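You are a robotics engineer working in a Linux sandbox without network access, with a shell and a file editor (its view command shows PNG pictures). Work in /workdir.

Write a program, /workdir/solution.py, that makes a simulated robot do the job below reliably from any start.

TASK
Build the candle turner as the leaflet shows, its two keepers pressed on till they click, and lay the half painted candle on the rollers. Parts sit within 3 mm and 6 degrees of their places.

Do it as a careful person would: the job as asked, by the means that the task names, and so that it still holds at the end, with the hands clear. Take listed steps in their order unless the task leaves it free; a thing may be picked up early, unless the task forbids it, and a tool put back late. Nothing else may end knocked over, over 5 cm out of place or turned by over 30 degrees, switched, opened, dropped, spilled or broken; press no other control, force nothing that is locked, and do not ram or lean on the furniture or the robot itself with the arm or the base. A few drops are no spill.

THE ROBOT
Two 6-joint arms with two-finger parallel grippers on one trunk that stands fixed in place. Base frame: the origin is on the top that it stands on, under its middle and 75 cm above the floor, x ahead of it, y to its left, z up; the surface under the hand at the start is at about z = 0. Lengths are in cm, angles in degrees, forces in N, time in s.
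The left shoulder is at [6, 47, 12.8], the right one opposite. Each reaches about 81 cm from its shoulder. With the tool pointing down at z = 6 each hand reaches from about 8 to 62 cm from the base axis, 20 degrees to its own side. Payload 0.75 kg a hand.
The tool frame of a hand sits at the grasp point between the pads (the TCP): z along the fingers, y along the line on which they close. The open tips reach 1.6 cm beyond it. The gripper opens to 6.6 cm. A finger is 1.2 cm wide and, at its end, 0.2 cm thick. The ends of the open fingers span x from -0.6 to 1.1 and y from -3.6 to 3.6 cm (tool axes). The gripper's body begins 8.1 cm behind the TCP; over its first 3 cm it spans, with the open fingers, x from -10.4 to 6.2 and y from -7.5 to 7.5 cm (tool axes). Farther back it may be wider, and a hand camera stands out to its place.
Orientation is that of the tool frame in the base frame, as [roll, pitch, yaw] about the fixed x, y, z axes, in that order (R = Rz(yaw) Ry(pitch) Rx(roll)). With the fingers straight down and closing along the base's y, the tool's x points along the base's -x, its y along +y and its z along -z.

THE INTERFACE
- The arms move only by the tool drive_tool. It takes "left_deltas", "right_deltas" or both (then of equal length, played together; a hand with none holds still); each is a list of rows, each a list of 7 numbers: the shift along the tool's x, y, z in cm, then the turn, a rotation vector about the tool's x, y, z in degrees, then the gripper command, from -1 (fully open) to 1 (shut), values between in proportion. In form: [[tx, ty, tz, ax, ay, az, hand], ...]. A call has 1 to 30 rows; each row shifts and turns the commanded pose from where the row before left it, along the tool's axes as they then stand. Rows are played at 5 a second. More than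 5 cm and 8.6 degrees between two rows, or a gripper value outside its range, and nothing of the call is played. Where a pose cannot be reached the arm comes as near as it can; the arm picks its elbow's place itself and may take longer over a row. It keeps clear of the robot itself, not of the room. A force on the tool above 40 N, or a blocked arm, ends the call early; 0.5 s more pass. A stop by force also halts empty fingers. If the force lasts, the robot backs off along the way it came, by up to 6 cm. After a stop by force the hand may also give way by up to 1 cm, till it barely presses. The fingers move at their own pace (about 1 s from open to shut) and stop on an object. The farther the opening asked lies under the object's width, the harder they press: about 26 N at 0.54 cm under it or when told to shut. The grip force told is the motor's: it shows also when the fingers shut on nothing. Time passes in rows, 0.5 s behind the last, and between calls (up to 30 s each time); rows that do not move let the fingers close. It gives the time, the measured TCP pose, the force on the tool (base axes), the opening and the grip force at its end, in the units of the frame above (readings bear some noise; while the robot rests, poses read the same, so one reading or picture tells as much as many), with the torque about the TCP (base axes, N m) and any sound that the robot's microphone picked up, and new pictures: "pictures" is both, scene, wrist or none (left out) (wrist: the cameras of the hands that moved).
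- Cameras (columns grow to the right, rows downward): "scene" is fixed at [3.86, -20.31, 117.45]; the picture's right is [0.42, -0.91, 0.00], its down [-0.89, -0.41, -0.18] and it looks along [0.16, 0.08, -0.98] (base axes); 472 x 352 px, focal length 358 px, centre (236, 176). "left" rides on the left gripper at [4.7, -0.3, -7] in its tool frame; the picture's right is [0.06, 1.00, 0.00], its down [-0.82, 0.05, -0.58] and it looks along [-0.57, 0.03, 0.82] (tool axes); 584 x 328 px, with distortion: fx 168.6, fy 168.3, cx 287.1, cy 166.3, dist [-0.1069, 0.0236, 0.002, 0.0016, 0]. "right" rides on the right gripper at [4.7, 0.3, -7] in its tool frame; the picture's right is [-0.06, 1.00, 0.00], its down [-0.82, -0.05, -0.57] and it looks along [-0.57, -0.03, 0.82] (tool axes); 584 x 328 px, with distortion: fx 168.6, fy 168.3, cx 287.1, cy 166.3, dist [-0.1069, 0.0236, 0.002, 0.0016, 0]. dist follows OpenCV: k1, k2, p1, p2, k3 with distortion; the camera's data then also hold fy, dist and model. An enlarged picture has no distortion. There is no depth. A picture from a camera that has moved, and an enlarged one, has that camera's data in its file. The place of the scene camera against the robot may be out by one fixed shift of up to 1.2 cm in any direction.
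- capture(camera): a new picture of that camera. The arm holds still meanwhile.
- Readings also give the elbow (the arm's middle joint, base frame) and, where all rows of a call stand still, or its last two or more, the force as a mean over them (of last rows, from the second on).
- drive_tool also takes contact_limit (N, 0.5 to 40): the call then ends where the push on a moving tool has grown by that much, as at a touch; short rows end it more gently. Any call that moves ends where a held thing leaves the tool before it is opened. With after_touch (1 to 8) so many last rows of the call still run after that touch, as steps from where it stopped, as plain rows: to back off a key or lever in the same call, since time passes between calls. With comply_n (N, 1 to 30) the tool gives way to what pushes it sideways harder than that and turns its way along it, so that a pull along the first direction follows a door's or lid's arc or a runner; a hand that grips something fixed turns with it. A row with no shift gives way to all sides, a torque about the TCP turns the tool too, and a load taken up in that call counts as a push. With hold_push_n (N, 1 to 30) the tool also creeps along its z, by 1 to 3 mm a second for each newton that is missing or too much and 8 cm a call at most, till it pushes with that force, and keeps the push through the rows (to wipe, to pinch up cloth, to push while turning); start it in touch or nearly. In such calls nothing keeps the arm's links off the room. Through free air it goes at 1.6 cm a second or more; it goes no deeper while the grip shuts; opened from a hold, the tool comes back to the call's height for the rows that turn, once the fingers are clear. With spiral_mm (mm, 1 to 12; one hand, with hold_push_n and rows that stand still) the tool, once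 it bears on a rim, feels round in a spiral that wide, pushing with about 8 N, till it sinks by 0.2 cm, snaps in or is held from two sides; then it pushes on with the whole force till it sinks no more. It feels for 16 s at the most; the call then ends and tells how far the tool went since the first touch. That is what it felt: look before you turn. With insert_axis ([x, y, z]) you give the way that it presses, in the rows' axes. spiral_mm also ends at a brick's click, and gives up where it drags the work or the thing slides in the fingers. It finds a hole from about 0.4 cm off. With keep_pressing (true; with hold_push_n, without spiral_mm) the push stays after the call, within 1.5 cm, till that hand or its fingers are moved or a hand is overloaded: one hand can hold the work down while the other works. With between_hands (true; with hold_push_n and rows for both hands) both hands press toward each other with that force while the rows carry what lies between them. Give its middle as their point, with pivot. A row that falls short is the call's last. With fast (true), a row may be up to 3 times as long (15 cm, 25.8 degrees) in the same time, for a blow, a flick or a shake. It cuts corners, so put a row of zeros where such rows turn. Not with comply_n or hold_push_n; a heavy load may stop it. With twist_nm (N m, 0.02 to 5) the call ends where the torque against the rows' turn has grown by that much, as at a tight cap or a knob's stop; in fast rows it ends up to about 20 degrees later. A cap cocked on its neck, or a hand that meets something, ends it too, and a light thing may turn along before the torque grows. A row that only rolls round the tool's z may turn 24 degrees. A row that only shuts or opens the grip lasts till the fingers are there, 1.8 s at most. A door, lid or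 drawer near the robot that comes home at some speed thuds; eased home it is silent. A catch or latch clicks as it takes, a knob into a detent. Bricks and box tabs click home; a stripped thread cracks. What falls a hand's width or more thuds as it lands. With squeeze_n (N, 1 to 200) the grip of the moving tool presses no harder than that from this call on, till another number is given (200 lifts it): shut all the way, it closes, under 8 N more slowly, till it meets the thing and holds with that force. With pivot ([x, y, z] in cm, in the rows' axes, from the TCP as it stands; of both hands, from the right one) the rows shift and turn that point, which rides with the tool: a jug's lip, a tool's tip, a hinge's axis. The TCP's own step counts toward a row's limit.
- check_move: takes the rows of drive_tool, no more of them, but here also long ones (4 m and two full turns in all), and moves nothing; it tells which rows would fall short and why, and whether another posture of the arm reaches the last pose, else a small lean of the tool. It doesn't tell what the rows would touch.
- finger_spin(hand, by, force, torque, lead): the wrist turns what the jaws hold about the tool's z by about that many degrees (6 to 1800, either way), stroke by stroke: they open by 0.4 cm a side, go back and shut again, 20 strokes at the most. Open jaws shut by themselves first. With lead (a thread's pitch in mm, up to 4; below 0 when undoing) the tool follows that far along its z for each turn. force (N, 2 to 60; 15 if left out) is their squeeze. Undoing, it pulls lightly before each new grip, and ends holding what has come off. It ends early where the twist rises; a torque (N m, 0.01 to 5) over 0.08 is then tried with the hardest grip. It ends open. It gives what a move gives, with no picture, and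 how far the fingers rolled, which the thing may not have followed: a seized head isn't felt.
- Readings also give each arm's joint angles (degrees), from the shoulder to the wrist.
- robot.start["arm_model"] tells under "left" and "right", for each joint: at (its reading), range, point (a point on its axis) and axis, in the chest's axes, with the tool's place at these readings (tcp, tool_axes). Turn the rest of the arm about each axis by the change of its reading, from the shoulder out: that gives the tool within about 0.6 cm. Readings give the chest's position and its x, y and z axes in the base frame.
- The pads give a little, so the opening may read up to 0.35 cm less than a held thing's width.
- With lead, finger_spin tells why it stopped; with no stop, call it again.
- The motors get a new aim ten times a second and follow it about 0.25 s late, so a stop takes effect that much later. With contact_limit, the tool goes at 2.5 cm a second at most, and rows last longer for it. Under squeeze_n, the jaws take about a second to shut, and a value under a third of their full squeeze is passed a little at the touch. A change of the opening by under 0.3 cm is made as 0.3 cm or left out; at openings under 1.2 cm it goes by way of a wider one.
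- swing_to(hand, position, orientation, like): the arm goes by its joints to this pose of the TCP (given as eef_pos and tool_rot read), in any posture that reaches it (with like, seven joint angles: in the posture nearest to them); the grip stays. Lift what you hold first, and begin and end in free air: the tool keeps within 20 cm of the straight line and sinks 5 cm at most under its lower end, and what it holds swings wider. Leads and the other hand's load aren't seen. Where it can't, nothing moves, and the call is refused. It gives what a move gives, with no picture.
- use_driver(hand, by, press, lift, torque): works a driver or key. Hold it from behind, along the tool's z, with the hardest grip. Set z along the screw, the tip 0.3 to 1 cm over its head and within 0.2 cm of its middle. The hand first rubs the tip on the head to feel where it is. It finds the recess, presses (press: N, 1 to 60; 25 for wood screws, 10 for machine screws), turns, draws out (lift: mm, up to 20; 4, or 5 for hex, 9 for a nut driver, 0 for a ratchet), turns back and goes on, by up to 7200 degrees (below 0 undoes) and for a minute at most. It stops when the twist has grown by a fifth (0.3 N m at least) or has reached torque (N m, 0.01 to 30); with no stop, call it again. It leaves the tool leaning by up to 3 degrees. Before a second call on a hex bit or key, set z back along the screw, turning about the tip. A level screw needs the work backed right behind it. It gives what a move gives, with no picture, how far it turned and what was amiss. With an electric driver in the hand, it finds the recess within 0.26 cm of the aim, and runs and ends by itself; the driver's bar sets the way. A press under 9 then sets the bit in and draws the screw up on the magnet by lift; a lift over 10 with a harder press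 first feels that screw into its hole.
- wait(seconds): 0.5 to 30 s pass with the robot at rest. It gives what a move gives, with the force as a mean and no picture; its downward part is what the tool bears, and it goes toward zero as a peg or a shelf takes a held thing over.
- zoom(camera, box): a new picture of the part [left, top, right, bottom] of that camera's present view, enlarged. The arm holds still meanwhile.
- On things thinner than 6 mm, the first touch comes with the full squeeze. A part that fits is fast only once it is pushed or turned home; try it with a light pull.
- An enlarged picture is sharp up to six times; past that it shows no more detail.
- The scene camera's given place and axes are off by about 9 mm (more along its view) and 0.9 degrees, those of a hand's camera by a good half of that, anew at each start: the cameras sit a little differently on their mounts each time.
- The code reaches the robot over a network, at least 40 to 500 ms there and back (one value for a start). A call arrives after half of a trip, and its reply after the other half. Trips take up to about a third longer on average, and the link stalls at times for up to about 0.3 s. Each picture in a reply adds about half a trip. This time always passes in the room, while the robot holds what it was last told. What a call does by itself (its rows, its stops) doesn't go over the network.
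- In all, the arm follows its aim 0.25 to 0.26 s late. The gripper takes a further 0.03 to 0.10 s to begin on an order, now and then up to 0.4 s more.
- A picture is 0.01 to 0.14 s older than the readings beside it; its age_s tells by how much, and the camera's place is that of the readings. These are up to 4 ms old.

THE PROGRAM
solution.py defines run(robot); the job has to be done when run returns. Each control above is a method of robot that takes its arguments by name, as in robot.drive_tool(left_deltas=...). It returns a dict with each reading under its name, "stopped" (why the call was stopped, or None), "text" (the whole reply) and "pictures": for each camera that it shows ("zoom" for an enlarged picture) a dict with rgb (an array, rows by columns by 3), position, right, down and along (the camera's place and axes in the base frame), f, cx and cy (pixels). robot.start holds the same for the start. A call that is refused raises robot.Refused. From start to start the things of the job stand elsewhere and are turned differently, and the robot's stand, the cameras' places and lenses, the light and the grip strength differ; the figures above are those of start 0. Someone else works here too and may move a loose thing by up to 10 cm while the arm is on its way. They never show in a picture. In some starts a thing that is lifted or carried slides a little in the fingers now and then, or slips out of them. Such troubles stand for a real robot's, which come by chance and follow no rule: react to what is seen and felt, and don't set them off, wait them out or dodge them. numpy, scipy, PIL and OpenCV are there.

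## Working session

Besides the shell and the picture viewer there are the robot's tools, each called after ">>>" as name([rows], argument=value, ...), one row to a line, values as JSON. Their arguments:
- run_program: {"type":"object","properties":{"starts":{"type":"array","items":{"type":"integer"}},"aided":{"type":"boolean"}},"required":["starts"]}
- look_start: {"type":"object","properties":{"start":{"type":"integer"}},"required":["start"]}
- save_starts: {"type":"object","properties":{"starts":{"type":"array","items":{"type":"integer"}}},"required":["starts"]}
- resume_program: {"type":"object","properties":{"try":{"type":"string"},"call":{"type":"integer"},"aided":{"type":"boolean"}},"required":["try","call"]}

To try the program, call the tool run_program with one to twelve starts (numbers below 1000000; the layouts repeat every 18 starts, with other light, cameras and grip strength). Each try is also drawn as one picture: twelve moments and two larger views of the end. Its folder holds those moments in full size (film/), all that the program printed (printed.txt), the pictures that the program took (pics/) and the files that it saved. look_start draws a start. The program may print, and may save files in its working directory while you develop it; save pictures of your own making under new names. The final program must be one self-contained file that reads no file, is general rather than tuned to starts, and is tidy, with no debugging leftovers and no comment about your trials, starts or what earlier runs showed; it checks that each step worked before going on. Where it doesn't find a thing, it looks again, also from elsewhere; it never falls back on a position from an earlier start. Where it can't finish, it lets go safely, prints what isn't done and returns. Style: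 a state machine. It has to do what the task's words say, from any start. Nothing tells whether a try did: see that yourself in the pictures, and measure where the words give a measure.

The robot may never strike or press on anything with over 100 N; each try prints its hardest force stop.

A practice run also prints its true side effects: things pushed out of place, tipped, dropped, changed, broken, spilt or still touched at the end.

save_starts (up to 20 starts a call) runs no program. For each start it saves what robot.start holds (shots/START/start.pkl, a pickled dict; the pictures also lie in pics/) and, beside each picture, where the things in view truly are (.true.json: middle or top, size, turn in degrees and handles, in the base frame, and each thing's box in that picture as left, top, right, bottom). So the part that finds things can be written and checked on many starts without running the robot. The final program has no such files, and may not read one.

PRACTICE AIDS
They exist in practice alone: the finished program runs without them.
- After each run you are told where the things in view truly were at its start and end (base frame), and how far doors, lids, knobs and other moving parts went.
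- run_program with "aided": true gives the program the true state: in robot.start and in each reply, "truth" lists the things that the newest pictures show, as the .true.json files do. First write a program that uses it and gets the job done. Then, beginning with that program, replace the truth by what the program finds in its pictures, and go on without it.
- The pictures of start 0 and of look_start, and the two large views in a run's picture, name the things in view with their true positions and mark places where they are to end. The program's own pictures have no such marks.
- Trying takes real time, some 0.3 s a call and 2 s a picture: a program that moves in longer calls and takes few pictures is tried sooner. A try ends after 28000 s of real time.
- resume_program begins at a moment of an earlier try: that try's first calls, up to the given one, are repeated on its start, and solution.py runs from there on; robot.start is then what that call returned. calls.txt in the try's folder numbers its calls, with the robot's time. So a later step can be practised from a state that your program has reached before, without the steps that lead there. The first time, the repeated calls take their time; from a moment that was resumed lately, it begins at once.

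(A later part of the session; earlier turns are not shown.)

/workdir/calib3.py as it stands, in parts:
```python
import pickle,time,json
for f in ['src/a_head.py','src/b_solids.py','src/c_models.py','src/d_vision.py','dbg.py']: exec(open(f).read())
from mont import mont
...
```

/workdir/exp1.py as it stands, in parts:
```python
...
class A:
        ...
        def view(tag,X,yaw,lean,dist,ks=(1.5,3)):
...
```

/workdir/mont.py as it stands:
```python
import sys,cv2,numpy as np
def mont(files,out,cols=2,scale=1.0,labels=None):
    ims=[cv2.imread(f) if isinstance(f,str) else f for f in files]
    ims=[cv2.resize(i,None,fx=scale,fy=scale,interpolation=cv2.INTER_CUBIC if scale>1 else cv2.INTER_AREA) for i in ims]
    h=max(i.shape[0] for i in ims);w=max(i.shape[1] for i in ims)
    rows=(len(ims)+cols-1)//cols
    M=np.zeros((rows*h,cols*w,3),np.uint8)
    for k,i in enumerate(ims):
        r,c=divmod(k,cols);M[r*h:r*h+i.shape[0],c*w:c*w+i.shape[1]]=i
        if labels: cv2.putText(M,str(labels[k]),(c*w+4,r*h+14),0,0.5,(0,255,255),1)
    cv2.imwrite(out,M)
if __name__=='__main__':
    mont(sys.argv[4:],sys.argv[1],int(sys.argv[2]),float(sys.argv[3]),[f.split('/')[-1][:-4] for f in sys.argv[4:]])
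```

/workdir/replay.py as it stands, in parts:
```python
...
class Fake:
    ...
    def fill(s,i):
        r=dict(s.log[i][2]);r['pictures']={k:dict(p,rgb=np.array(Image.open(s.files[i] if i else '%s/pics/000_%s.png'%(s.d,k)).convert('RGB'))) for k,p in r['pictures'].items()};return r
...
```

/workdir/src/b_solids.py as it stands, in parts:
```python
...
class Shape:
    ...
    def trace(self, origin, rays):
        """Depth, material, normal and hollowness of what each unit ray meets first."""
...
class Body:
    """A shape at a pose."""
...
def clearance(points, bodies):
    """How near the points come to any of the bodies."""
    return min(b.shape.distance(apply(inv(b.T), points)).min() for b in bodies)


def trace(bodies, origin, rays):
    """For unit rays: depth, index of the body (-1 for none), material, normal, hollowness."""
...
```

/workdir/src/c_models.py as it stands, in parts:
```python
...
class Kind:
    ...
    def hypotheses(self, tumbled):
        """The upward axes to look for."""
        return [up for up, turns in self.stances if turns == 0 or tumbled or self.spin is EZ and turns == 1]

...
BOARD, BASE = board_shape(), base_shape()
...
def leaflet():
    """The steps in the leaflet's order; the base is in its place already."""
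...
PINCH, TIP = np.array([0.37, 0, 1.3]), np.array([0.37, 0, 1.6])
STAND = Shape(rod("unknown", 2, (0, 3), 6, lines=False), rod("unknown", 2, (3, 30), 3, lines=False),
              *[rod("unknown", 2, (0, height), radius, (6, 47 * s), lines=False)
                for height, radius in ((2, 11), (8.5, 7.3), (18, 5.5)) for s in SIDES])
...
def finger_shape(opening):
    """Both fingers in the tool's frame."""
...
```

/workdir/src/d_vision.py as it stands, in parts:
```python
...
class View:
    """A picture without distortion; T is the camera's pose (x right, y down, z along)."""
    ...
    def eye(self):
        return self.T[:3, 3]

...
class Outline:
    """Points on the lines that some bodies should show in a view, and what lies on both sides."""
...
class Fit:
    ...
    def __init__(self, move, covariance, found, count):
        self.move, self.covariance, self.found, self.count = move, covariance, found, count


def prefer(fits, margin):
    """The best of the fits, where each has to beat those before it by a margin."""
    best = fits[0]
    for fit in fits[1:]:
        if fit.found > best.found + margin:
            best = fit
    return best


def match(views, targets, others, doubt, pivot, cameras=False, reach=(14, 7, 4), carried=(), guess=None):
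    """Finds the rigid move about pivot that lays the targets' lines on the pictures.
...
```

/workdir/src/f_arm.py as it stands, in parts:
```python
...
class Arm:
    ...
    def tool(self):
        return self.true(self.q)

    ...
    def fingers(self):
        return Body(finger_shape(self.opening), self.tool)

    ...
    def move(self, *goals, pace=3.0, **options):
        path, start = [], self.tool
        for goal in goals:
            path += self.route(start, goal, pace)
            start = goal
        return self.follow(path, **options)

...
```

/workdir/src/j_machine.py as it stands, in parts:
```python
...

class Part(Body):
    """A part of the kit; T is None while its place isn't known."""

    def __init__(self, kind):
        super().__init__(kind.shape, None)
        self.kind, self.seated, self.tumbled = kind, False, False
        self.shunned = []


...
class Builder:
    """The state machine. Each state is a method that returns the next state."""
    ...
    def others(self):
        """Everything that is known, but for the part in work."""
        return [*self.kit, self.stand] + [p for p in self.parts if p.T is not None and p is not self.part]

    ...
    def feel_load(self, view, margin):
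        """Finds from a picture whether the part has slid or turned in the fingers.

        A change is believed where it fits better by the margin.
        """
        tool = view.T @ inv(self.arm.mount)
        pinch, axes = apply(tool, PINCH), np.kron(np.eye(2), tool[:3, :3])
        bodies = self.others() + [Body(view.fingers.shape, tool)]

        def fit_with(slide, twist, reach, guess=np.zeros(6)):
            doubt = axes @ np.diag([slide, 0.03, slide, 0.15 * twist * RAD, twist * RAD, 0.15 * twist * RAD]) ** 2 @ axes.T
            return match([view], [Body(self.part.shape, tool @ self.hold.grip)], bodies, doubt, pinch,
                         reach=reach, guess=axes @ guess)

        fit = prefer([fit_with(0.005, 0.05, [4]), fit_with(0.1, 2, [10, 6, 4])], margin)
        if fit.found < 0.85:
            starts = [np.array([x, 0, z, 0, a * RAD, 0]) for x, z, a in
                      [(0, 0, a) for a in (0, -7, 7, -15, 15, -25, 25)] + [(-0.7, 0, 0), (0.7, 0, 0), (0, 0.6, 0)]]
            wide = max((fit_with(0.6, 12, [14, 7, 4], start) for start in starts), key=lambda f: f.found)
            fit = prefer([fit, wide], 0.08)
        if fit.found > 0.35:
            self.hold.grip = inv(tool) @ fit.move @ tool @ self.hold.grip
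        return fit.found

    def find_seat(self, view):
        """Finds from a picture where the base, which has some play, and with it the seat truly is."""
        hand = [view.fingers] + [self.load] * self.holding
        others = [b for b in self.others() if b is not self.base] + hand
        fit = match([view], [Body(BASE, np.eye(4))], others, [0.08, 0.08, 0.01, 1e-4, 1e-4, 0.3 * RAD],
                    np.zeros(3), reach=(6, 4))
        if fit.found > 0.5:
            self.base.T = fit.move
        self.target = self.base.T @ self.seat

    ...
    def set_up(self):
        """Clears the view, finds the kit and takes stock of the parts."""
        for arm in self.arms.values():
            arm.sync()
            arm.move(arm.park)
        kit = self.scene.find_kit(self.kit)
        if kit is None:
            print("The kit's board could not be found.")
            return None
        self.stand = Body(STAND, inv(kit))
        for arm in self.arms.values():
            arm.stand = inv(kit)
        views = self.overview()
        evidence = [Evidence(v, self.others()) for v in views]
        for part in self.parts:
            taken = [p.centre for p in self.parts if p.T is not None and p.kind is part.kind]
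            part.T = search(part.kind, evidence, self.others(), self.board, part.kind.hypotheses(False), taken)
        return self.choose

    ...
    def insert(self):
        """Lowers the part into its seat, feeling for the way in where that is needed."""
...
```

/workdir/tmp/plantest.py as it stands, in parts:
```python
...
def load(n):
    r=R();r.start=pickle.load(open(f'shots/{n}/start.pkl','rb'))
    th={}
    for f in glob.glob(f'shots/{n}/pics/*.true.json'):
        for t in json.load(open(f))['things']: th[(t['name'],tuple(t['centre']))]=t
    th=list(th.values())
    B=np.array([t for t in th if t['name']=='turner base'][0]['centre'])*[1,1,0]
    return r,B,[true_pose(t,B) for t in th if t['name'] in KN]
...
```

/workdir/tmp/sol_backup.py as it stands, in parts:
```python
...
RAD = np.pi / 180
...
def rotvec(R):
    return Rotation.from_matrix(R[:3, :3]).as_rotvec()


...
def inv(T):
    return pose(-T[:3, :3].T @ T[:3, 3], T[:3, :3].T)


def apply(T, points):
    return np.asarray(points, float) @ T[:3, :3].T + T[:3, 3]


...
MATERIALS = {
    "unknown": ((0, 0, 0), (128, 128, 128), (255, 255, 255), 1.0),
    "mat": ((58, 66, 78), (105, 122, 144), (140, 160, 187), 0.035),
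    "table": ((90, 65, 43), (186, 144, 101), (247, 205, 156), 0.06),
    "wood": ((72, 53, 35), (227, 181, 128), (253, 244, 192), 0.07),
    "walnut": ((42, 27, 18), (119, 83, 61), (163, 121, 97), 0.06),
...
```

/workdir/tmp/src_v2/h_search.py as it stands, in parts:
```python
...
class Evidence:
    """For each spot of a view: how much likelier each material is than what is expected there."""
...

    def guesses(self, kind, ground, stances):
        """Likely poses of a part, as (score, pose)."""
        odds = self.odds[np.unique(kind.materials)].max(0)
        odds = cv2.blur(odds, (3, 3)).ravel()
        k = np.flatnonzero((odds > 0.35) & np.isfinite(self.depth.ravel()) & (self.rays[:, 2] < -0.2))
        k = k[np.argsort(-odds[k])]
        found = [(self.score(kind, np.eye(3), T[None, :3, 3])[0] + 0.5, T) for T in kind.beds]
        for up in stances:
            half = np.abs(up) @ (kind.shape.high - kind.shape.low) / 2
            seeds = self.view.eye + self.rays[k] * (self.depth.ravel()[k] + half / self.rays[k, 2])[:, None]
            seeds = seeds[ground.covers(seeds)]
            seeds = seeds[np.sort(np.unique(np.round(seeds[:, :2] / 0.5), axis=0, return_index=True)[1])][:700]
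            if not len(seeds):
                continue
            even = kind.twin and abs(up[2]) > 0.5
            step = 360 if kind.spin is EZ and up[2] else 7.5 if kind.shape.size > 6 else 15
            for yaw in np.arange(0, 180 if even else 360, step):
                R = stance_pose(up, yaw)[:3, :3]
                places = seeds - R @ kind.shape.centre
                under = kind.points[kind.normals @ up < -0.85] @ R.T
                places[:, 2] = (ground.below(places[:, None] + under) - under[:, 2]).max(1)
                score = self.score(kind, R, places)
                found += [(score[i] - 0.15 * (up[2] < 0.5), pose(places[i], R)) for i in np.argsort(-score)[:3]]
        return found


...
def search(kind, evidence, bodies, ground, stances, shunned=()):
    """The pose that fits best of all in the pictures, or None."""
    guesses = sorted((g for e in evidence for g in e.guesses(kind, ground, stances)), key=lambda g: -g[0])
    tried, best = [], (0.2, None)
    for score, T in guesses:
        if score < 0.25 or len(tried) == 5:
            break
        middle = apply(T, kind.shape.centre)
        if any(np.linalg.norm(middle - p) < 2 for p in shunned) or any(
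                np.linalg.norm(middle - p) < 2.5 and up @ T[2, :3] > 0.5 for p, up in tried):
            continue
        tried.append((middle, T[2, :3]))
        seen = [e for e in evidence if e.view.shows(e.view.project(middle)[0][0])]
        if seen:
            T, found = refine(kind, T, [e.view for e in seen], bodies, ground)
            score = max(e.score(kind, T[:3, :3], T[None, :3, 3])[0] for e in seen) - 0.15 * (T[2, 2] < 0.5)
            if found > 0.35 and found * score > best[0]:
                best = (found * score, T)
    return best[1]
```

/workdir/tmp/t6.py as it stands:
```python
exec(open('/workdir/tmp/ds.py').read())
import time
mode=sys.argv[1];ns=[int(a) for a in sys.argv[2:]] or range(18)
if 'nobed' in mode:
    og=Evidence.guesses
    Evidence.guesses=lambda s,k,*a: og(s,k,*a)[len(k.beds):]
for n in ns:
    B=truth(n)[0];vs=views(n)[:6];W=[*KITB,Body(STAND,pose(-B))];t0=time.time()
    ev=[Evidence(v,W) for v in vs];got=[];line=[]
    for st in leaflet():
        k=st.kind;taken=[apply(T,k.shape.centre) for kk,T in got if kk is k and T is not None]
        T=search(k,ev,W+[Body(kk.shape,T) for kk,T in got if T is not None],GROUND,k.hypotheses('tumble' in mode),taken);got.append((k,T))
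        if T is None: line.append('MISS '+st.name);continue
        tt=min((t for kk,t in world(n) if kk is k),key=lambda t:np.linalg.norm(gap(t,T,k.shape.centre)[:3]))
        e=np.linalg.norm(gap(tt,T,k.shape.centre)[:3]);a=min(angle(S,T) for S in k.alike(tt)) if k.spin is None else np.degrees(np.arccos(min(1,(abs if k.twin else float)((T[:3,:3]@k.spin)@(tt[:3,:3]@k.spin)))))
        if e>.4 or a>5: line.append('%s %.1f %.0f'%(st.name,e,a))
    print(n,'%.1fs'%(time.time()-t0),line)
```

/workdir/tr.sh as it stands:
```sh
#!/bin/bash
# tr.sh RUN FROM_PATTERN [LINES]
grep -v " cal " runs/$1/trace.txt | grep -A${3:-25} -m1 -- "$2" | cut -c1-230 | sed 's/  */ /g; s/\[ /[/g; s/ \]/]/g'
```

```bash
cd /workdir && python3 - <<'E'
import re
p='src/h_search.py';s=open(p).read()
s=s.replace("""        if any(np.linalg.norm(middle - p) < 2 for p in shunned) or any(
                np.linalg.norm(middle - p) < 2.5 and up @ T[2, :3] > 0.5 for p, up in tried):
            continue
""","""        taken = clearance(middle[None], bodies) < -0.3 or any(np.linalg.norm(middle - p) < 2 for p in shunned)
        if taken or any(np.linalg.norm(middle - p) < 2.5 and up @ T[2, :3] > 0.5 for p, up in tried):
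            continue
""")
s=s.replace("if found > 0.35 and found * score > best[0]:","if found > 0.35 and found * score > best[0] and clearance(apply(T, [kind.shape.centre]), bodies) > -0.3:")
open(p,'w').write(s)
p='src/j_machine.py';s=open(p).read()
s=s.replace("""        for part in self.parts:
            taken = [p.centre for p in self.parts if p.T is not None and p.kind is part.kind]
            part.T = search(part.kind, evidence, self.others(), self.board, part.kind.hypotheses(False), taken)
""","""        for part in sorted(self.parts, key=lambda p: -p.shape.size):
            part.T = search(part.kind, evidence, self.others(), self.board, part.kind.hypotheses(False))
""")
open(p,'w').write(s)
p='tmp/t6.py';s=open(p).read()
s=s.replace("for st in leaflet():","for st in sorted(leaflet(),key=lambda s:-s.kind.shape.size):").replace("'tumble' in mode),taken)","'tumble' in mode))")
open(p,'w').write(s)
E
(python3 tmp/t6.py bed > tmp/o1.txt 2>&1 & python3 tmp/t6.py nobed_tumble > tmp/o2.txt 2>&1 &) ; ./tr.sh 018_start21 "== bring drive" 60
```

```text
100 157 == bring drive roller 
101 161 move r [0.5 -2.2 13.] [0.08 -0.02 -0.22] [-0.3 -0.1 -0.2] w1.67 [9. 8. -1.]
102 162 move r [0.5 -2.1 10.7] [0.05 0.02 -0.09] [-0.1 0.1 0.] w1.67 [0. 1. 2.]
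103 162 load 0.81 [0.62 -0. -0.51] [-0.2 0.3 0.1] vs target [0.1 -0.71 3.63] [-0.5 0.2 -0.1] ERR [0.03 -0.69 0.08] z[0.5 -0.2] tilt 89
103 162 base 0.92 [-0.01 -0.02 -0.] [0. 0. 0.1]
104 165 move r [0.4 -1.4 9.5] [-0.03 -0.03 -0.07] [0. 0.1 0.1] w1.67 [1. 1. 2.]
105 165 load 0.81 [-0. 0. -0.] [-0. -0. -0.] vs target [-0.05 -0.05 2.37] [0. 0. -0.] ERR [0.05 -0.76 0.02] z[0.3 -0.2] tilt 89
105 165 base 0.90 [-0.01 -0.02 -0.] [0. 0. 0.1]
106 167 move r [0.3 -1.5 9.1] [-0.03 -0.04 0.01] [0.2 0. 0.] w1.68 [1. 0. 3.]
106 167 == insert drive roller 
107 168 move r [0.4 -1.4 8.3] [0.05 0.02 0.21] [0.4 -0.1 -0.] w1.68 [1. 0. 4.]
108 170 move r [0.4 -1.4 7.9] [0.05 -0.03 0.2] [-0. -0. -0.] w1.68 [-0. -1. 4.]
109 171 move r [0.5 -1.4 7.7] [0.13 0.05 0.57] [0.2 -0.4 -0.1] w1.68 [-2. -2. 11.]
110 171 load 0.77 [0.19 -0.01 -0.01] [-0.3 -4. -0.1] vs target [0.08 -0.22 0.72] [4.1 -0.2 0.1] ERR [0.07 -0.94 -0.1] z[0.1 -0.8] tilt 94
110 171 miss 0.23 0.66 4.1 fit 0.67 ERR [0.07 -0.93 -0.09] z[0.1 -0.8] tilt 94
111 174 move r [0.4 -1.4 9.3] [-0.02 0.03 -0.05] [-0. 0.1 0.2] w1.68 [1. 1. -7.]
111 174 == bring drive roller tries 1
112 175 move r [0.4 -1.1 12.2] [0.02 0.07 -0.09] [-0.2 0.2 0.1] w1.68 [-4. -4. -1.]
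113 176 move r [0.4 -1.3 10.7] [0.06 -0.12 0.06] [0. -0.1 0.1] w1.68 [0. 2. 4.]
114 176 load 0.79 [-0.02 0. -0.03] [-0. -1.3 -0.1] vs target [0.03 -0.16 3.62] [1.2 -0.2 0.2] ERR [-0. -0.99 0.05] z[-0.1 -0.2] tilt 90
114 176 base 0.86 [-0.01 -0.01 0.] [-0. -0. 0.1]
115 178 move r [0.4 -1.2 9.6] [0.02 -0.06 0.01] [-0.2 -0.2 0.1] w1.68 [-6. -5. 0.]
116 178 load 0.82 [-0. -0. -0.] [0. -0. 0.] vs target [0.01 -0.09 2.53] [-0.2 -0.2 0.1] ERR [-0. -1.01 0.09] z[0.5 -0.3] tilt 88
116 178 base 0.95 [-0.01 -0.01 0.] [0. -0. 0.1]
117 180 move r [0.5 -1.1 9.3] [0.14 0.04 0.17] [-0. -0.3 0.1] w1.68 [2. 2. 7.]
117 180 == insert drive roller tries 1
118 182 move r [0.5 -0.8 9.3] [0.15 0.36 1.17] [1. -0.8 0.] w1.68 [-1. -0. 18.]
119 182 load 0.74 [0. 0.01 0.] [-0. 0. -0.] vs target [0.1 0.33 2.27] [1. -0.9 0.] ERR [-0.01 -0.98 0.] z[0.3 -0.5] tilt 88
119 182 miss 0.35 2.26 1.0 fit 0.80 ERR [-0.01 -0.98 0.01] z[0.3 -0.5] tilt 88
120 183 move r [0.5 -0.7 9.3] [0. 0.06 -0.08] [0.1 0. 0.1] w1.68 [3. 2. 3.]
120 183 == bring drive roller tries 2
121 185 move r [0.4 -1. 12.2] [0.02 0.11 -0.08] [0. 0.1 -0.2] w1.68 [-7. -6. -2.]
122 186 move r [0.4 -1.1 10.6] [-0.02 0.04 -0.01] [0.3 -0.1 -0.2] w1.68 [1. 1. 4.]
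123 186 load 0.78 [-0.01 -0. -0.] [0. 1.3 0.] vs target [-0.03 0.03 3.48] [-1.1 -0.2 -0.3] ERR [-0.06 -0.99 0.05] z[0.8 -0.3] tilt 87
123 186 base 0.98 [-0.01 -0.01 0.] [-0. -0. 0.1]
124 188 move r [0.4 -1.1 9.6] [0.05 0.04 0.07] [-0.1 0.3 -0.] w1.68 [0. 1. 3.]
125 188 load 0.79 [-0. -0. -0.] [0. 0. 0.] vs target [0.05 0.03 2.59] [-0.2 0.1 -0.1] ERR [-0.06 -0.98 0.05] z[0.5 -0.3] tilt 88
125 188 base 0.94 [-0. -0.01 -0.] [0. 0. 0.1]
126 190 move r [0.4 -1.1 9.3] [0.02 0.02 0.16] [0.2 0.2 -0.1] w1.68 [3. 3. 10.]
126 190 == insert drive roller tries 2
127 192 move r [0.5 -0.9 9.3] [0.09 0.29 1.15] [1.2 -0.8 0.3] w1.68 [-2. -3. 17.]
128 192 load 0.82 [-0. 0. -0.01] [0. 1.6 0.] vs target [0.04 0.29 2.23] [-0.4 -0.9 0.2] ERR [-0.05 -0.93 0.08] z[0.5 -0.3] tilt 88
128 192 miss 0.29 2.23 0.5 fit 0.83 ERR [-0.06 -0.92 0.08] z[0.5 -0.3] tilt 88
129 193 move r [0.4 -0.9 9.3] [0.02 0.03 -0.11] [0.1 0. 0.1] w1.67 [0. 0. -3.]
129 193 == bring drive roller tries 3
130 194 move r [0.3 -1.3 11.8] [-0.14 -0.15 -0.41] [-0.4 0.1 0.2] w1.68 [9. 8. -3.]
131 195 move r [0.6 -1.1 10.7] [0.18 0.13 0.15] [0.3 -0.4 -0.2] w1.68 [2. 1. 3.]
132 195 load 0.80 [-0.02 -0. -0.01] [-0. -0.1 0.] vs target [0.17 0.13 3.67] [0.3 -0.5 -0.3] ERR [-0.04 -0.99 0.03] z[0.3 -0.3] tilt 89
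132 195 base 0.93 [0. -0.01 -0.] [0. -0. 0.1]
133 197 move r [0.5 -1.2 9.6] [0.13 0.01 0.05] [0.2 -0.2 0.1] w1.68 [0. 0. 3.]
134 197 load 0.76 [0. 0. 0.] [-0. 0. -0.] vs target [0.1 -0.02 2.58] [0.1 -0.2 0.] ERR [-0.01 -0.93 0.02] z[0.4 -0.3] tilt 89
134 197 base 0.93 [0. -0. -0.] [0. 0. 0.1]
135 199 move r [0.5 -1.2 9.3] [0.07 -0.02 0.18] [0.2 -0.3 -0.1] w1.67 [1. 0. 5.]
135 199 == insert drive roller tries 3
136 201 move r [0.5 -0.8 9.3] [0.11 0.38 1.19] [1.3 -1. 0.1] w1.67 [0. -2. 19.]
137 201 load 0.77 [0.01 0.01 0.] [0. 1.8 0.] vs target [0.09 0.38 2.26] [-0.5 -1.2 -0.] ERR [-0.01 -0.94 0.01] z[0.6 -0.3] tilt 88
137 201 miss 0.39 2.27 0.6 fit 0.77 ERR [-0.01 -0.92 0.02] z[0.6 -0.3] tilt 88
138 203 move r [0.5 -0.8 9.3] [-0.01 0.02 -0.08] [0.1 0.1 0.1] w1.67 [2. 0. 2.]
138 203 == bring drive roller tries 4
139 204 move r [0. -1.2 12.1] [-0.38 0.05 -0.19] [-0.5 0.4 0.1] w1.67 [9. 8. -2.]
140 205 move r [0.5 -1.2 10.6] [0.11 0.01 0.02] [-0.1 0.1 -0.1] w1.67 [0. 0. 3.]
```

```bash
cd /workdir && ./tr.sh 018_start21 "== prepare drive" 16; ls runs/018_start21 | grep -E "ov(09|10)"; python3 mont.py tmp/a.png 2 0.8 runs/018_start21/ov103_load.jpg runs/018_start21/ov105_load.jpg
```

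```text
 93 144 == prepare drive roller 
 93 144 plan right [-10.08 24.52 3.] r[-0. -0. 0.] tilt 23 w1.8 open 3.6 seat
 93 144 == approach drive roller 
 94 149 move r [-9.9 22.3 10.8] [0.17 -0.04 -0.4] [-0.2 0.1 -0.1] w6.59 [3. 4. 3.]
 95 149 refine 0.86 [0.02 -0.13 0.] [0.1 0. 0.1] [-10.06 24.4 3.] r[0. 0. 0.] ERR [0.04 -0.1 0.] z[0.1 -0.1] tilt 90
 96 152 move r [-10.1 22.2 6.9] [-0.06 0.01 0.23] [0.1 -0. 0.1] w3.60 [1. 2. 3.]
 97 152 refine 0.82 [0.01 0.16 -0.2] [1.2 0. 0.1] [-10.05 24.56 2.82] r[1. 0. 0.] ERR [0.05 0.06 -0.2] z[-0.3 -0.5] tilt 90
 98 154 move r [-10. 22.4 4.] [0.04 0.03 0.06] [-0.4 -0. -0.1] w3.60 [0. 2. 4.]
 98 154 == grasp drive roller 
 99 156 grip w1.67 23.6
100 157 move r [-10. 22.3 5.8] [0.02 -0.05 -0.26] [-0.2 -0. -0.3] w1.67 [1. 3. -8.]
100 157 == bring drive roller 
101 161 move r [0.5 -2.2 13.] [0.08 -0.02 -0.22] [-0.3 -0.1 -0.2] w1.67 [9. 8. -1.]
102 162 move r [0.5 -2.1 10.7] [0.05 0.02 -0.09] [-0.1 0.1 0.] w1.67 [0. 1. 2.]
103 162 load 0.81 [0.62 -0. -0.51] [-0.2 0.3 0.1] vs target [0.1 -0.71 3.63] [-0.5 0.2 -0.1] ERR [0.03 -0.69 0.08] z[0.5 -0.2] tilt 89
103 162 base 0.92 [-0.01 -0.02 -0.] [0. 0. 0.1]
104 165 move r [0.4 -1.4 9.5] [-0.03 -0.03 -0.07] [0. 0.1 0.1] w1.67 [1. 1. 2.]
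ov095_refine.jpg
ov097_refine.jpg
ov103_load.jpg
ov105_load.jpg
```

View /workdir/tmp/a.png

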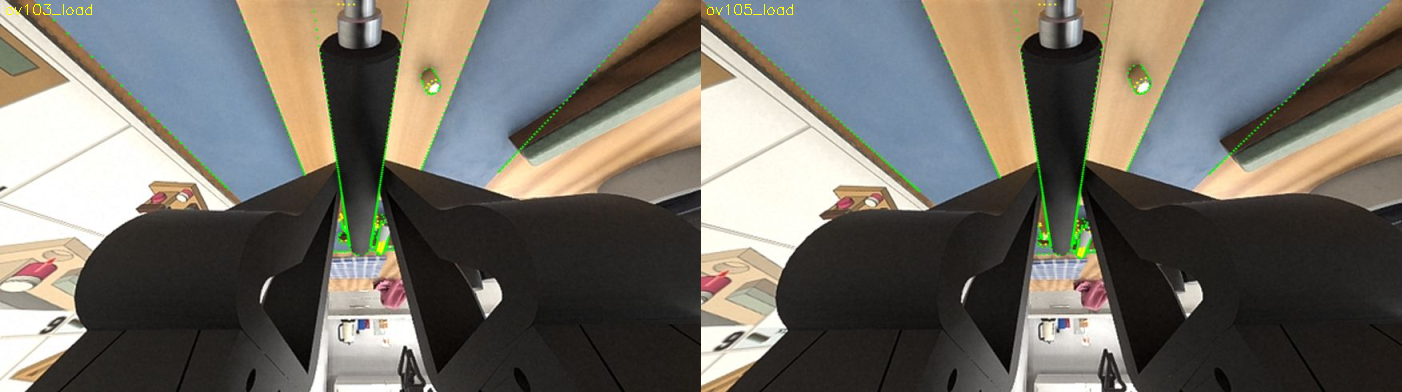

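```bash
cd /workdir && cat > tmp/loads.py <<'E'
"""in-hand dumps: items(run) yields (builder-like, view, dump)"""
import sys,os,pickle,glob;sys.path.insert(0,'/workdir')
import replay,numpy as np,cv2
def program():
    g={};exec(compile(''.join(open(f).read() for f in sorted(glob.glob('/workdir/src/*.py'))),'sol','exec'),g);return g
g=program();globals().update({k:v for k,v in g.items() if not k.startswith('__') and k!='run'})
np.set_printoptions(suppress=True,linewidth=200,precision=2)
def draw(view,targets,others=(),scale=2,img=None,col=(0,255,0)):
    if img is None: img=cv2.resize(view.rgb[:,:,::-1],None,fx=scale,fy=scale,interpolation=cv2.INTER_CUBIC).copy()
    o=Outline(view,targets,others,spacing=4,limit=3000)
    for uv,pl in zip(o.uv,o.plain):
        p=((uv+.5)*scale-.5)*16
        cv2.circle(img,(int(p[0]),int(p[1])),12,(0,255,255) if pl else col,-1,cv2.LINE_AA,4)
    return img
class O: pass
def items(run,tag='load'):
    d='/workdir/runs/'+run;r=replay.Fake(d);ex=pickle.load(open(d+'/log.pkl','rb'))[1]
    for e in ex:
        if e['tag']!=tag: continue
        def make(e=e):
            v=View(r.fill(e['call'])['pictures']['zoom'],e['T']);v.cast=e['cast']
            b=Builder.__new__(Builder);b.steps=leaflet();b.parts=[Part(s.kind) for s in b.steps]
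            for p,T in zip(b.parts,e['parts']): p.T=T
            b.base=Body(BASE,e['base']);b.kit=[Body(BOARD,np.eye(4)),b.base];b.stand=Body(STAND,e['stand'])
            b.step=b.steps[e['step']];b.part=b.parts[e['part']];b.holding=tag=='load' or e.get('holding');b.target=e['target']
            b.arm=O();b.arm.mount=e['mount'];b.arm.tool=v.T@inv(e['mount']);b.arm.opening=e['opening']
            b.hold=O();b.hold.grip=e.get('grip');v.fingers=Body(finger_shape(e['opening']),b.arm.tool)
            return b,v
        yield e,make
E
cat > tmp/t15.py <<'E'
exec(open('/workdir/tmp/loads.py').read())
om=g['match']
def m(*a,**k):
    r=om(*a,**k);T=r.move@a[1][0].T
    print('  %.2f n%d'%(r.found,r.count),(apply(T,a[1][0].shape.centre)-E['truth']['centre']).round(2),(rotvec(r.move)/RAD).round(1));return r
g['match']=m
for e,make in items(sys.argv[1]):
    if e['call']==int(sys.argv[2]):
        E=e;b,v=make();g0=b.hold.grip;b.feel_load(v,e['margin'])
        cv2.imwrite('tmp/a.png',draw(v,[Body(b.part.shape,b.arm.tool@g0)],b.others()+[v.fingers],2))
E
python3 tmp/t15.py 018_start21 103; cat tmp/o1.txt tmp/o2.txt
```

```text
  0.47 n198 [ 0.03  0.07 -0.15] [-0.  0.  0.]
  0.63 n202 [ 0.03  0.1  -0.11] [-0.2  0.   0. ]
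  0.63 n206 [ 0.03  0.06 -0.05] [-0.6  0.4  0.1]
  0.73 n218 [0.03 0.08 0.05] [-1.6  0.2  0. ]
  0.71 n214 [0.03 0.06 0.08] [-1.8  0.3  0.1]
  0.32 n186 [-0.02 -0.35  0.45] [ 6.4 -0.7  0.9]
  0.51 n213 [ 0.03  0.79 -0.02] [-2.3  0.2  0. ]
  0.31 n154 [ 0.01 -0.35  1.06] [23.8 -0.5 -0.9]
  0.21 n85 [ 0.03  0.52 -1.98] [-29.2  -0.2  -0.4]
  0.50 n214 [0.03 0.56 0.01] [-2.   0.3  0. ]
  0.81 n178 [ 0.03 -0.69  0.08] [-0.3  0.2 -0. ]
  0.62 n205 [ 0.04  0.05 -0.03] [-0.7  0.5  0.1]
```

View /workdir/tmp/a.png

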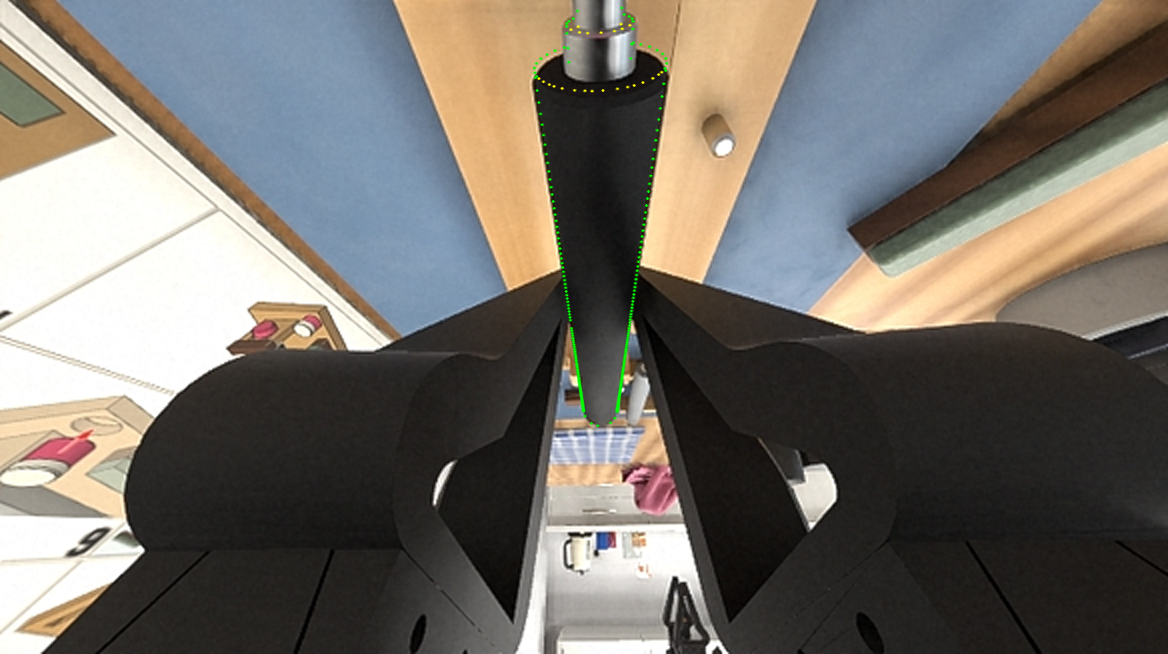

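```bash
cd /workdir && cat tmp/o1.txt tmp/o2.txt; python3 - <<'E'
import pickle,numpy as np
np.set_printoptions(suppress=True,linewidth=200,precision=3)
ex=pickle.load(open('runs/018_start21/log.pkl','rb'))[1]
for e in ex:
    if e['tag']=='load' and e['tries']==0: print(e['call'],e['step'],e['truth'])
E
```

```text
31 0 {'name': 'end post', 'centre': array([ 0.2, -8.4,  8.3]), 'size': [1.4, 5.6, 6.9], 'yaw': -90.0, 'tilt': 0, 'foot_top_z': [4.8, 11.8]}
33 0 {'name': 'end post', 'centre': array([ 1.5, -8.4,  7.2]), 'size': [1.4, 5.6, 6.9], 'yaw': -90.0, 'tilt': 1, 'foot_top_z': [3.7, 10.7]}
42 0 {'name': 'end post', 'centre': array([ 1.5, -8.5,  5. ]), 'size': [1.4, 5.6, 6.9], 'yaw': -90.0, 'tilt': 1, 'foot_top_z': [1.5, 8.5]}
64 1 {'name': 'end post', 'centre': array([-12.9,   4.9,   6.7]), 'size': [1.4, 5.6, 6.9], 'yaw': -150.0, 'tilt': 0, 'foot_top_z': [3.2, 10.1]}
80 1 {'name': 'end post', 'centre': array([0.1, 8.4, 7.5]), 'size': [1.4, 5.6, 6.9], 'yaw': 90.0, 'tilt': 1, 'foot_top_z': [4.0, 11.0]}
82 1 {'name': 'end post', 'centre': array([1.3, 8.4, 7.1]), 'size': [1.4, 5.6, 6.9], 'yaw': 90.0, 'tilt': 2, 'foot_top_z': [3.6, 10.7]}
89 1 {'name': 'end post', 'centre': array([1.5, 8.4, 5. ]), 'size': [1.4, 5.6, 6.9], 'yaw': 90.0, 'tilt': 2, 'foot_top_z': [1.5, 8.6]}
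103 2 {'name': 'drive roller', 'centre': array([ 0.5, -0.9, 10.1]), 'size': [2.8, 2.8, 20.6], 'yaw': -22.0, 'tilt': 89, 'foot_top_z': [8.4, 11.9]}
105 2 {'name': 'drive roller', 'centre': array([ 0.3, -0.2,  8.9]), 'size': [2.8, 2.8, 20.6], 'yaw': -12.0, 'tilt': 89, 'foot_top_z': [7.2, 10.5]}
110 2 {'name': 'drive roller', 'centre': array([ 0.4, -0.2,  7.3]), 'size': [2.8, 2.8, 20.6], 'yaw': 40.0, 'tilt': 94, 'foot_top_z': [5.0, 9.5]}
188 3 {'name': 'plain roller', 'centre': array([ 2.6, -0.1, 10. ]), 'size': [1.8, 1.8, 18.8], 'yaw': -178.0, 'tilt': 90, 'foot_top_z': [9.0, 11.0]}
190 3 {'name': 'plain roller', 'centre': array([2.7, 0. , 9. ]), 'size': [1.8, 1.8, 18.8], 'yaw': 180.0, 'tilt': 90, 'foot_top_z': [8.1, 10.0]}
194 3 {'name': 'plain roller', 'centre': array([2.7, 0.2, 7.6]), 'size': [1.8, 1.8, 18.8], 'yaw': -179.0, 'tilt': 90, 'foot_top_z': [6.6, 8.6]}
207 4 {'name': 'axle keeper', 'centre': array([  1.7, -11.5,  11. ]), 'size': [1.6, 5.8, 1.6], 'yaw': 90.0, 'tilt': 0, 'foot_top_z': [10.2, 11.8]}
209 4 {'name': 'axle keeper', 'centre': array([ 1.6, -8.4, 10.1]), 'size': [1.6, 5.8, 1.6], 'yaw': 90.0, 'tilt': 1, 'foot_top_z': [9.3, 11.0]}
231 5 {'name': 'axle keeper', 'centre': array([-13.1,  14. ,   4.1]), 'size': [1.6, 5.8, 1.6], 'yaw': 30.0, 'tilt': 0, 'foot_top_z': [3.3, 5.0]}
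246 5 {'name': 'axle keeper', 'centre': array([ 1.6, 11.3, 11.1]), 'size': [1.6, 5.8, 1.6], 'yaw': -90.0, 'tilt': 0, 'foot_top_z': [10.3, 11.9]}
248 5 {'name': 'axle keeper', 'centre': array([ 1.8,  8.4, 10.1]), 'size': [1.6, 5.8, 1.6], 'yaw': -90.0, 'tilt': 0, 'foot_top_z': [9.2, 10.9]}
257 5 {'name': 'axle keeper', 'centre': array([1.6, 8.5, 8.9]), 'size': [1.6, 5.8, 1.6], 'yaw': -90.0, 'tilt': 3, 'foot_top_z': [7.9, 9.9]}
311 6 {'name': 'hand rest', 'centre': array([-3.8,  2.6,  7.4]), 'size': [14.0, 2.2, 3.0], 'yaw': 89.0, 'tilt': 0, 'foot_top_z': [5.9, 8.9]}
313 6 {'name': 'hand rest', 'centre': array([-3.8,  2.4,  6.9]), 'size': [14.0, 2.2, 3.0], 'yaw': 90.0, 'tilt': 0, 'foot_top_z': [5.3, 8.4]}
318 6 {'name': 'hand rest', 'centre': array([-4. ,  2.5,  4.4]), 'size': [14.0, 2.2, 3.0], 'yaw': 90.0, 'tilt': 0, 'foot_top_z': [2.9, 6.0]}
332 7 {'name': 'lacquer pot', 'centre': array([-3.9, -8.8,  6.5]), 'size': [3.2, 3.2, 3.6], 'yaw': 82.0, 'tilt': 0, 'foot_top_z': [4.7, 8.3]}
334 7 {'name': 'lacquer pot', 'centre': array([-4. , -8.8,  5.4]), 'size': [3.2, 3.2, 3.6], 'yaw': 82.0, 'tilt': 1, 'foot_top_z': [3.6, 7.3]}
339 7 {'name': 'lacquer pot', 'centre': array([-3.9, -8.7,  3.3]), 'size': [3.2, 3.2, 3.6], 'yaw': 82.0, 'tilt': 1, 'foot_top_z': [1.5, 5.2]}
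353 8 {'name': 'half painted candle', 'centre': array([ 1.7, -0.3, 11. ]), 'size': [2.2, 2.2, 14.2], 'yaw': 12.0, 'tilt': 91, 'foot_top_z': [9.7, 12.3]}
355 8 {'name': 'half painted candle', 'centre': array([ 1.6, -0.3,  9.6]), 'size': [2.2, 2.2, 14.2], 'yaw': 13.0, 'tilt': 91, 'foot_top_z': [8.3, 10.9]}
358 8 {'name': 'half painted candle', 'centre': array([ 1.5, -0.4,  8.3]), 'size': [2.2, 2.2, 14.2], 'yaw': 9.0, 'tilt': 91, 'foot_top_z': [7.0, 9.6]}
```

```bash
cd /workdir && python3 - <<'E'
p='src/h_search.py';s=open(p).read()
s=s.replace('''    def guesses(self, kind, ground, stances):''','''    def cover(self, body):
        """The odds at all the spots that a body would cover."""
        depth, _, material, _, _ = trace([body], self.view.eye, self.rays)
        k = np.flatnonzero(depth < self.depth.ravel())
        return self.odds.reshape(len(MATERIALS), -1)[material[k], k]

    def guesses(self, kind, ground, stances):''')
open(p,'w').write(s)
p='src/d_vision.py';s=open(p).read()
s=s.replace('''        self.move, self.covariance, self.found, self.count = move, covariance, found, count
''','''        self.move, self.covariance, self.found, self.count = move, covariance, found, count
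        self.merit = found
''').replace("if fit.found > best.found + margin:","if fit.merit > best.merit + margin:")
open(p,'w').write(s)
p='src/j_machine.py';s=open(p).read()
old=s[s.index("        tool = view.T @ inv(self.arm.mount)\n        pinch, axes"):s.index("    def find_seat")]
new='''        tool = view.T @ inv(self.arm.mount)
        held = Body(self.part.shape, tool @ self.hold.grip)
        pinch, axes = apply(tool, PINCH), np.kron(np.eye(2), tool[:3, :3])
        bodies = self.others() + [Body(view.fingers.shape, tool)]
        colours = Evidence(view, bodies)
        area = len(colours.cover(held)) + 50

        def fit_with(slide, twist, reach, guess=np.zeros(6)):
            doubt = np.diag([slide, 0.03, slide, *np.array([0.15, 1, 0.15]) * twist * RAD]) ** 2
            fit = match([view], [held], bodies, axes @ doubt @ axes.T, pinch, reach=reach, guess=axes @ guess)
            fit.merit += LAM * colours.cover(Body(held.shape, fit.move @ held.T)).sum() / area
            return fit

        fit = prefer([fit_with(0.005, 0.05, [4]), fit_with(0.1, 2, [10, 6, 4])], margin)
        if fit.found < 0.85:
            starts = [np.array([x, 0, z, 0, a * RAD, 0]) for x, z, a in
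                      [(0, 0, a) for a in (0, -7, 7, -15, 15, -25, 25)] + [(-0.7, 0, 0), (0.7, 0, 0), (0, 0.6, 0)]]
            wide = max((fit_with(0.6, 12, [14, 7, 4], start) for start in starts), key=lambda f: f.merit)
            fit = prefer([fit, wide], 0.08)
        if fit.found > 0.35:
            self.hold.grip = inv(tool) @ fit.move @ held.T
        return fit.found

'''
s=s.replace(old,new).replace("class Part(Body):","LAM = 0.5\n\n\nclass Part(Body):")
open(p,'w').write(s)
E
python3 tmp/t15.py 018_start21 103 | tail -1; sleep 200; cat tmp/o1.txt tmp/o2.txt
```

```text
  0.62 n205 [ 0.04  0.05 -0.03] [-0.7  0.5  0.1]
0 11.3s []
1 11.8s []
2 10.4s []
3 11.6s ['hand rest 0.2 6']
4 12.9s []
5 12.3s []
6 10.4s ['hand rest 0.5 15', 'lacquer pot 0.2 10']
7 11.1s []
8 10.3s []
9 13.9s []
10 17.2s []
11 15.5s []
12 18.2s ['left post 0.9 0']
13 14.7s []
14 23.4s ['left post 0.8 4']
15 15.5s []
16 14.9s []
17 14.4s []
```

```bash
cd /workdir && cat tmp/o2.txt; ls runs/018_start21 | grep -E "ov2[0-4]" | tr '\n' ' '; ls runs/004_start0/pics | head -80 | tr '\n' ' '
```

```text
ov200_refine.jpg ov202_refine.jpg ov207_load.jpg ov207_pins.jpg ov209_load.jpg ov223_refine.jpg ov225_refine.jpg ov231_load.jpg ov239_refine.jpg ov241_refine.jpg ov246_load.jpg ov246_pins.jpg ov248_load.jpg 000_left.json 000_left.png 000_right.json 000_right.png 000_scene.json 000_scene.png 001_right.json 001_right.png 002_zoom.json 002_zoom.png 029_right.json 029_right.png 030_zoom.json 030_zoom.png 031_right.json 031_right.png 033_zoom.json 033_zoom.png 034_right.json 034_right.png 035_zoom.json 035_zoom.png 036_right.json 036_right.png 037_zoom.json 037_zoom.png 039_right.json 039_right.png 040_zoom.json 040_zoom.png 041_right.json 041_right.png 042_zoom.json 042_zoom.png 043_right.json 043_right.png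 045_zoom.json 045_zoom.png 046_right.json 046_right.png 047_zoom.json 047_zoom.png 048_right.json 048_right.png 049_zoom.json 049_zoom.png 051_right.json 051_right.png 052_zoom.json 052_zoom.png 053_right.json 053_right.png 055_zoom.json 055_zoom.png 056_right.json 056_right.png 057_zoom.json 057_zoom.png 058_right.json 058_right.png 060_zoom.json 060_zoom.png 061_right.json 061_right.png 062_zoom.json 062_zoom.png 063_right.json 063_right.png 065_zoom.json 065_zoom.png 066_right.json 066_right.png 067_zoom.json 067_zoom.png 068_right.json 068_right.png 070_zoom.json 070_zoom.png 071_right.json 071_right.png 
```

```bash
cd /workdir && d=runs/018_start21; python3 mont.py tmp/a.png 2 0.8 $d/ov200_refine.jpg $d/ov202_refine.jpg $d/ov207_load.jpg $d/ov209_load.jpg; ps aux | grep t6 | head -3
```

```text
agent     4983  0.0  0.0   4320  2648 ?        S    13:37   0:00 grep t6
```

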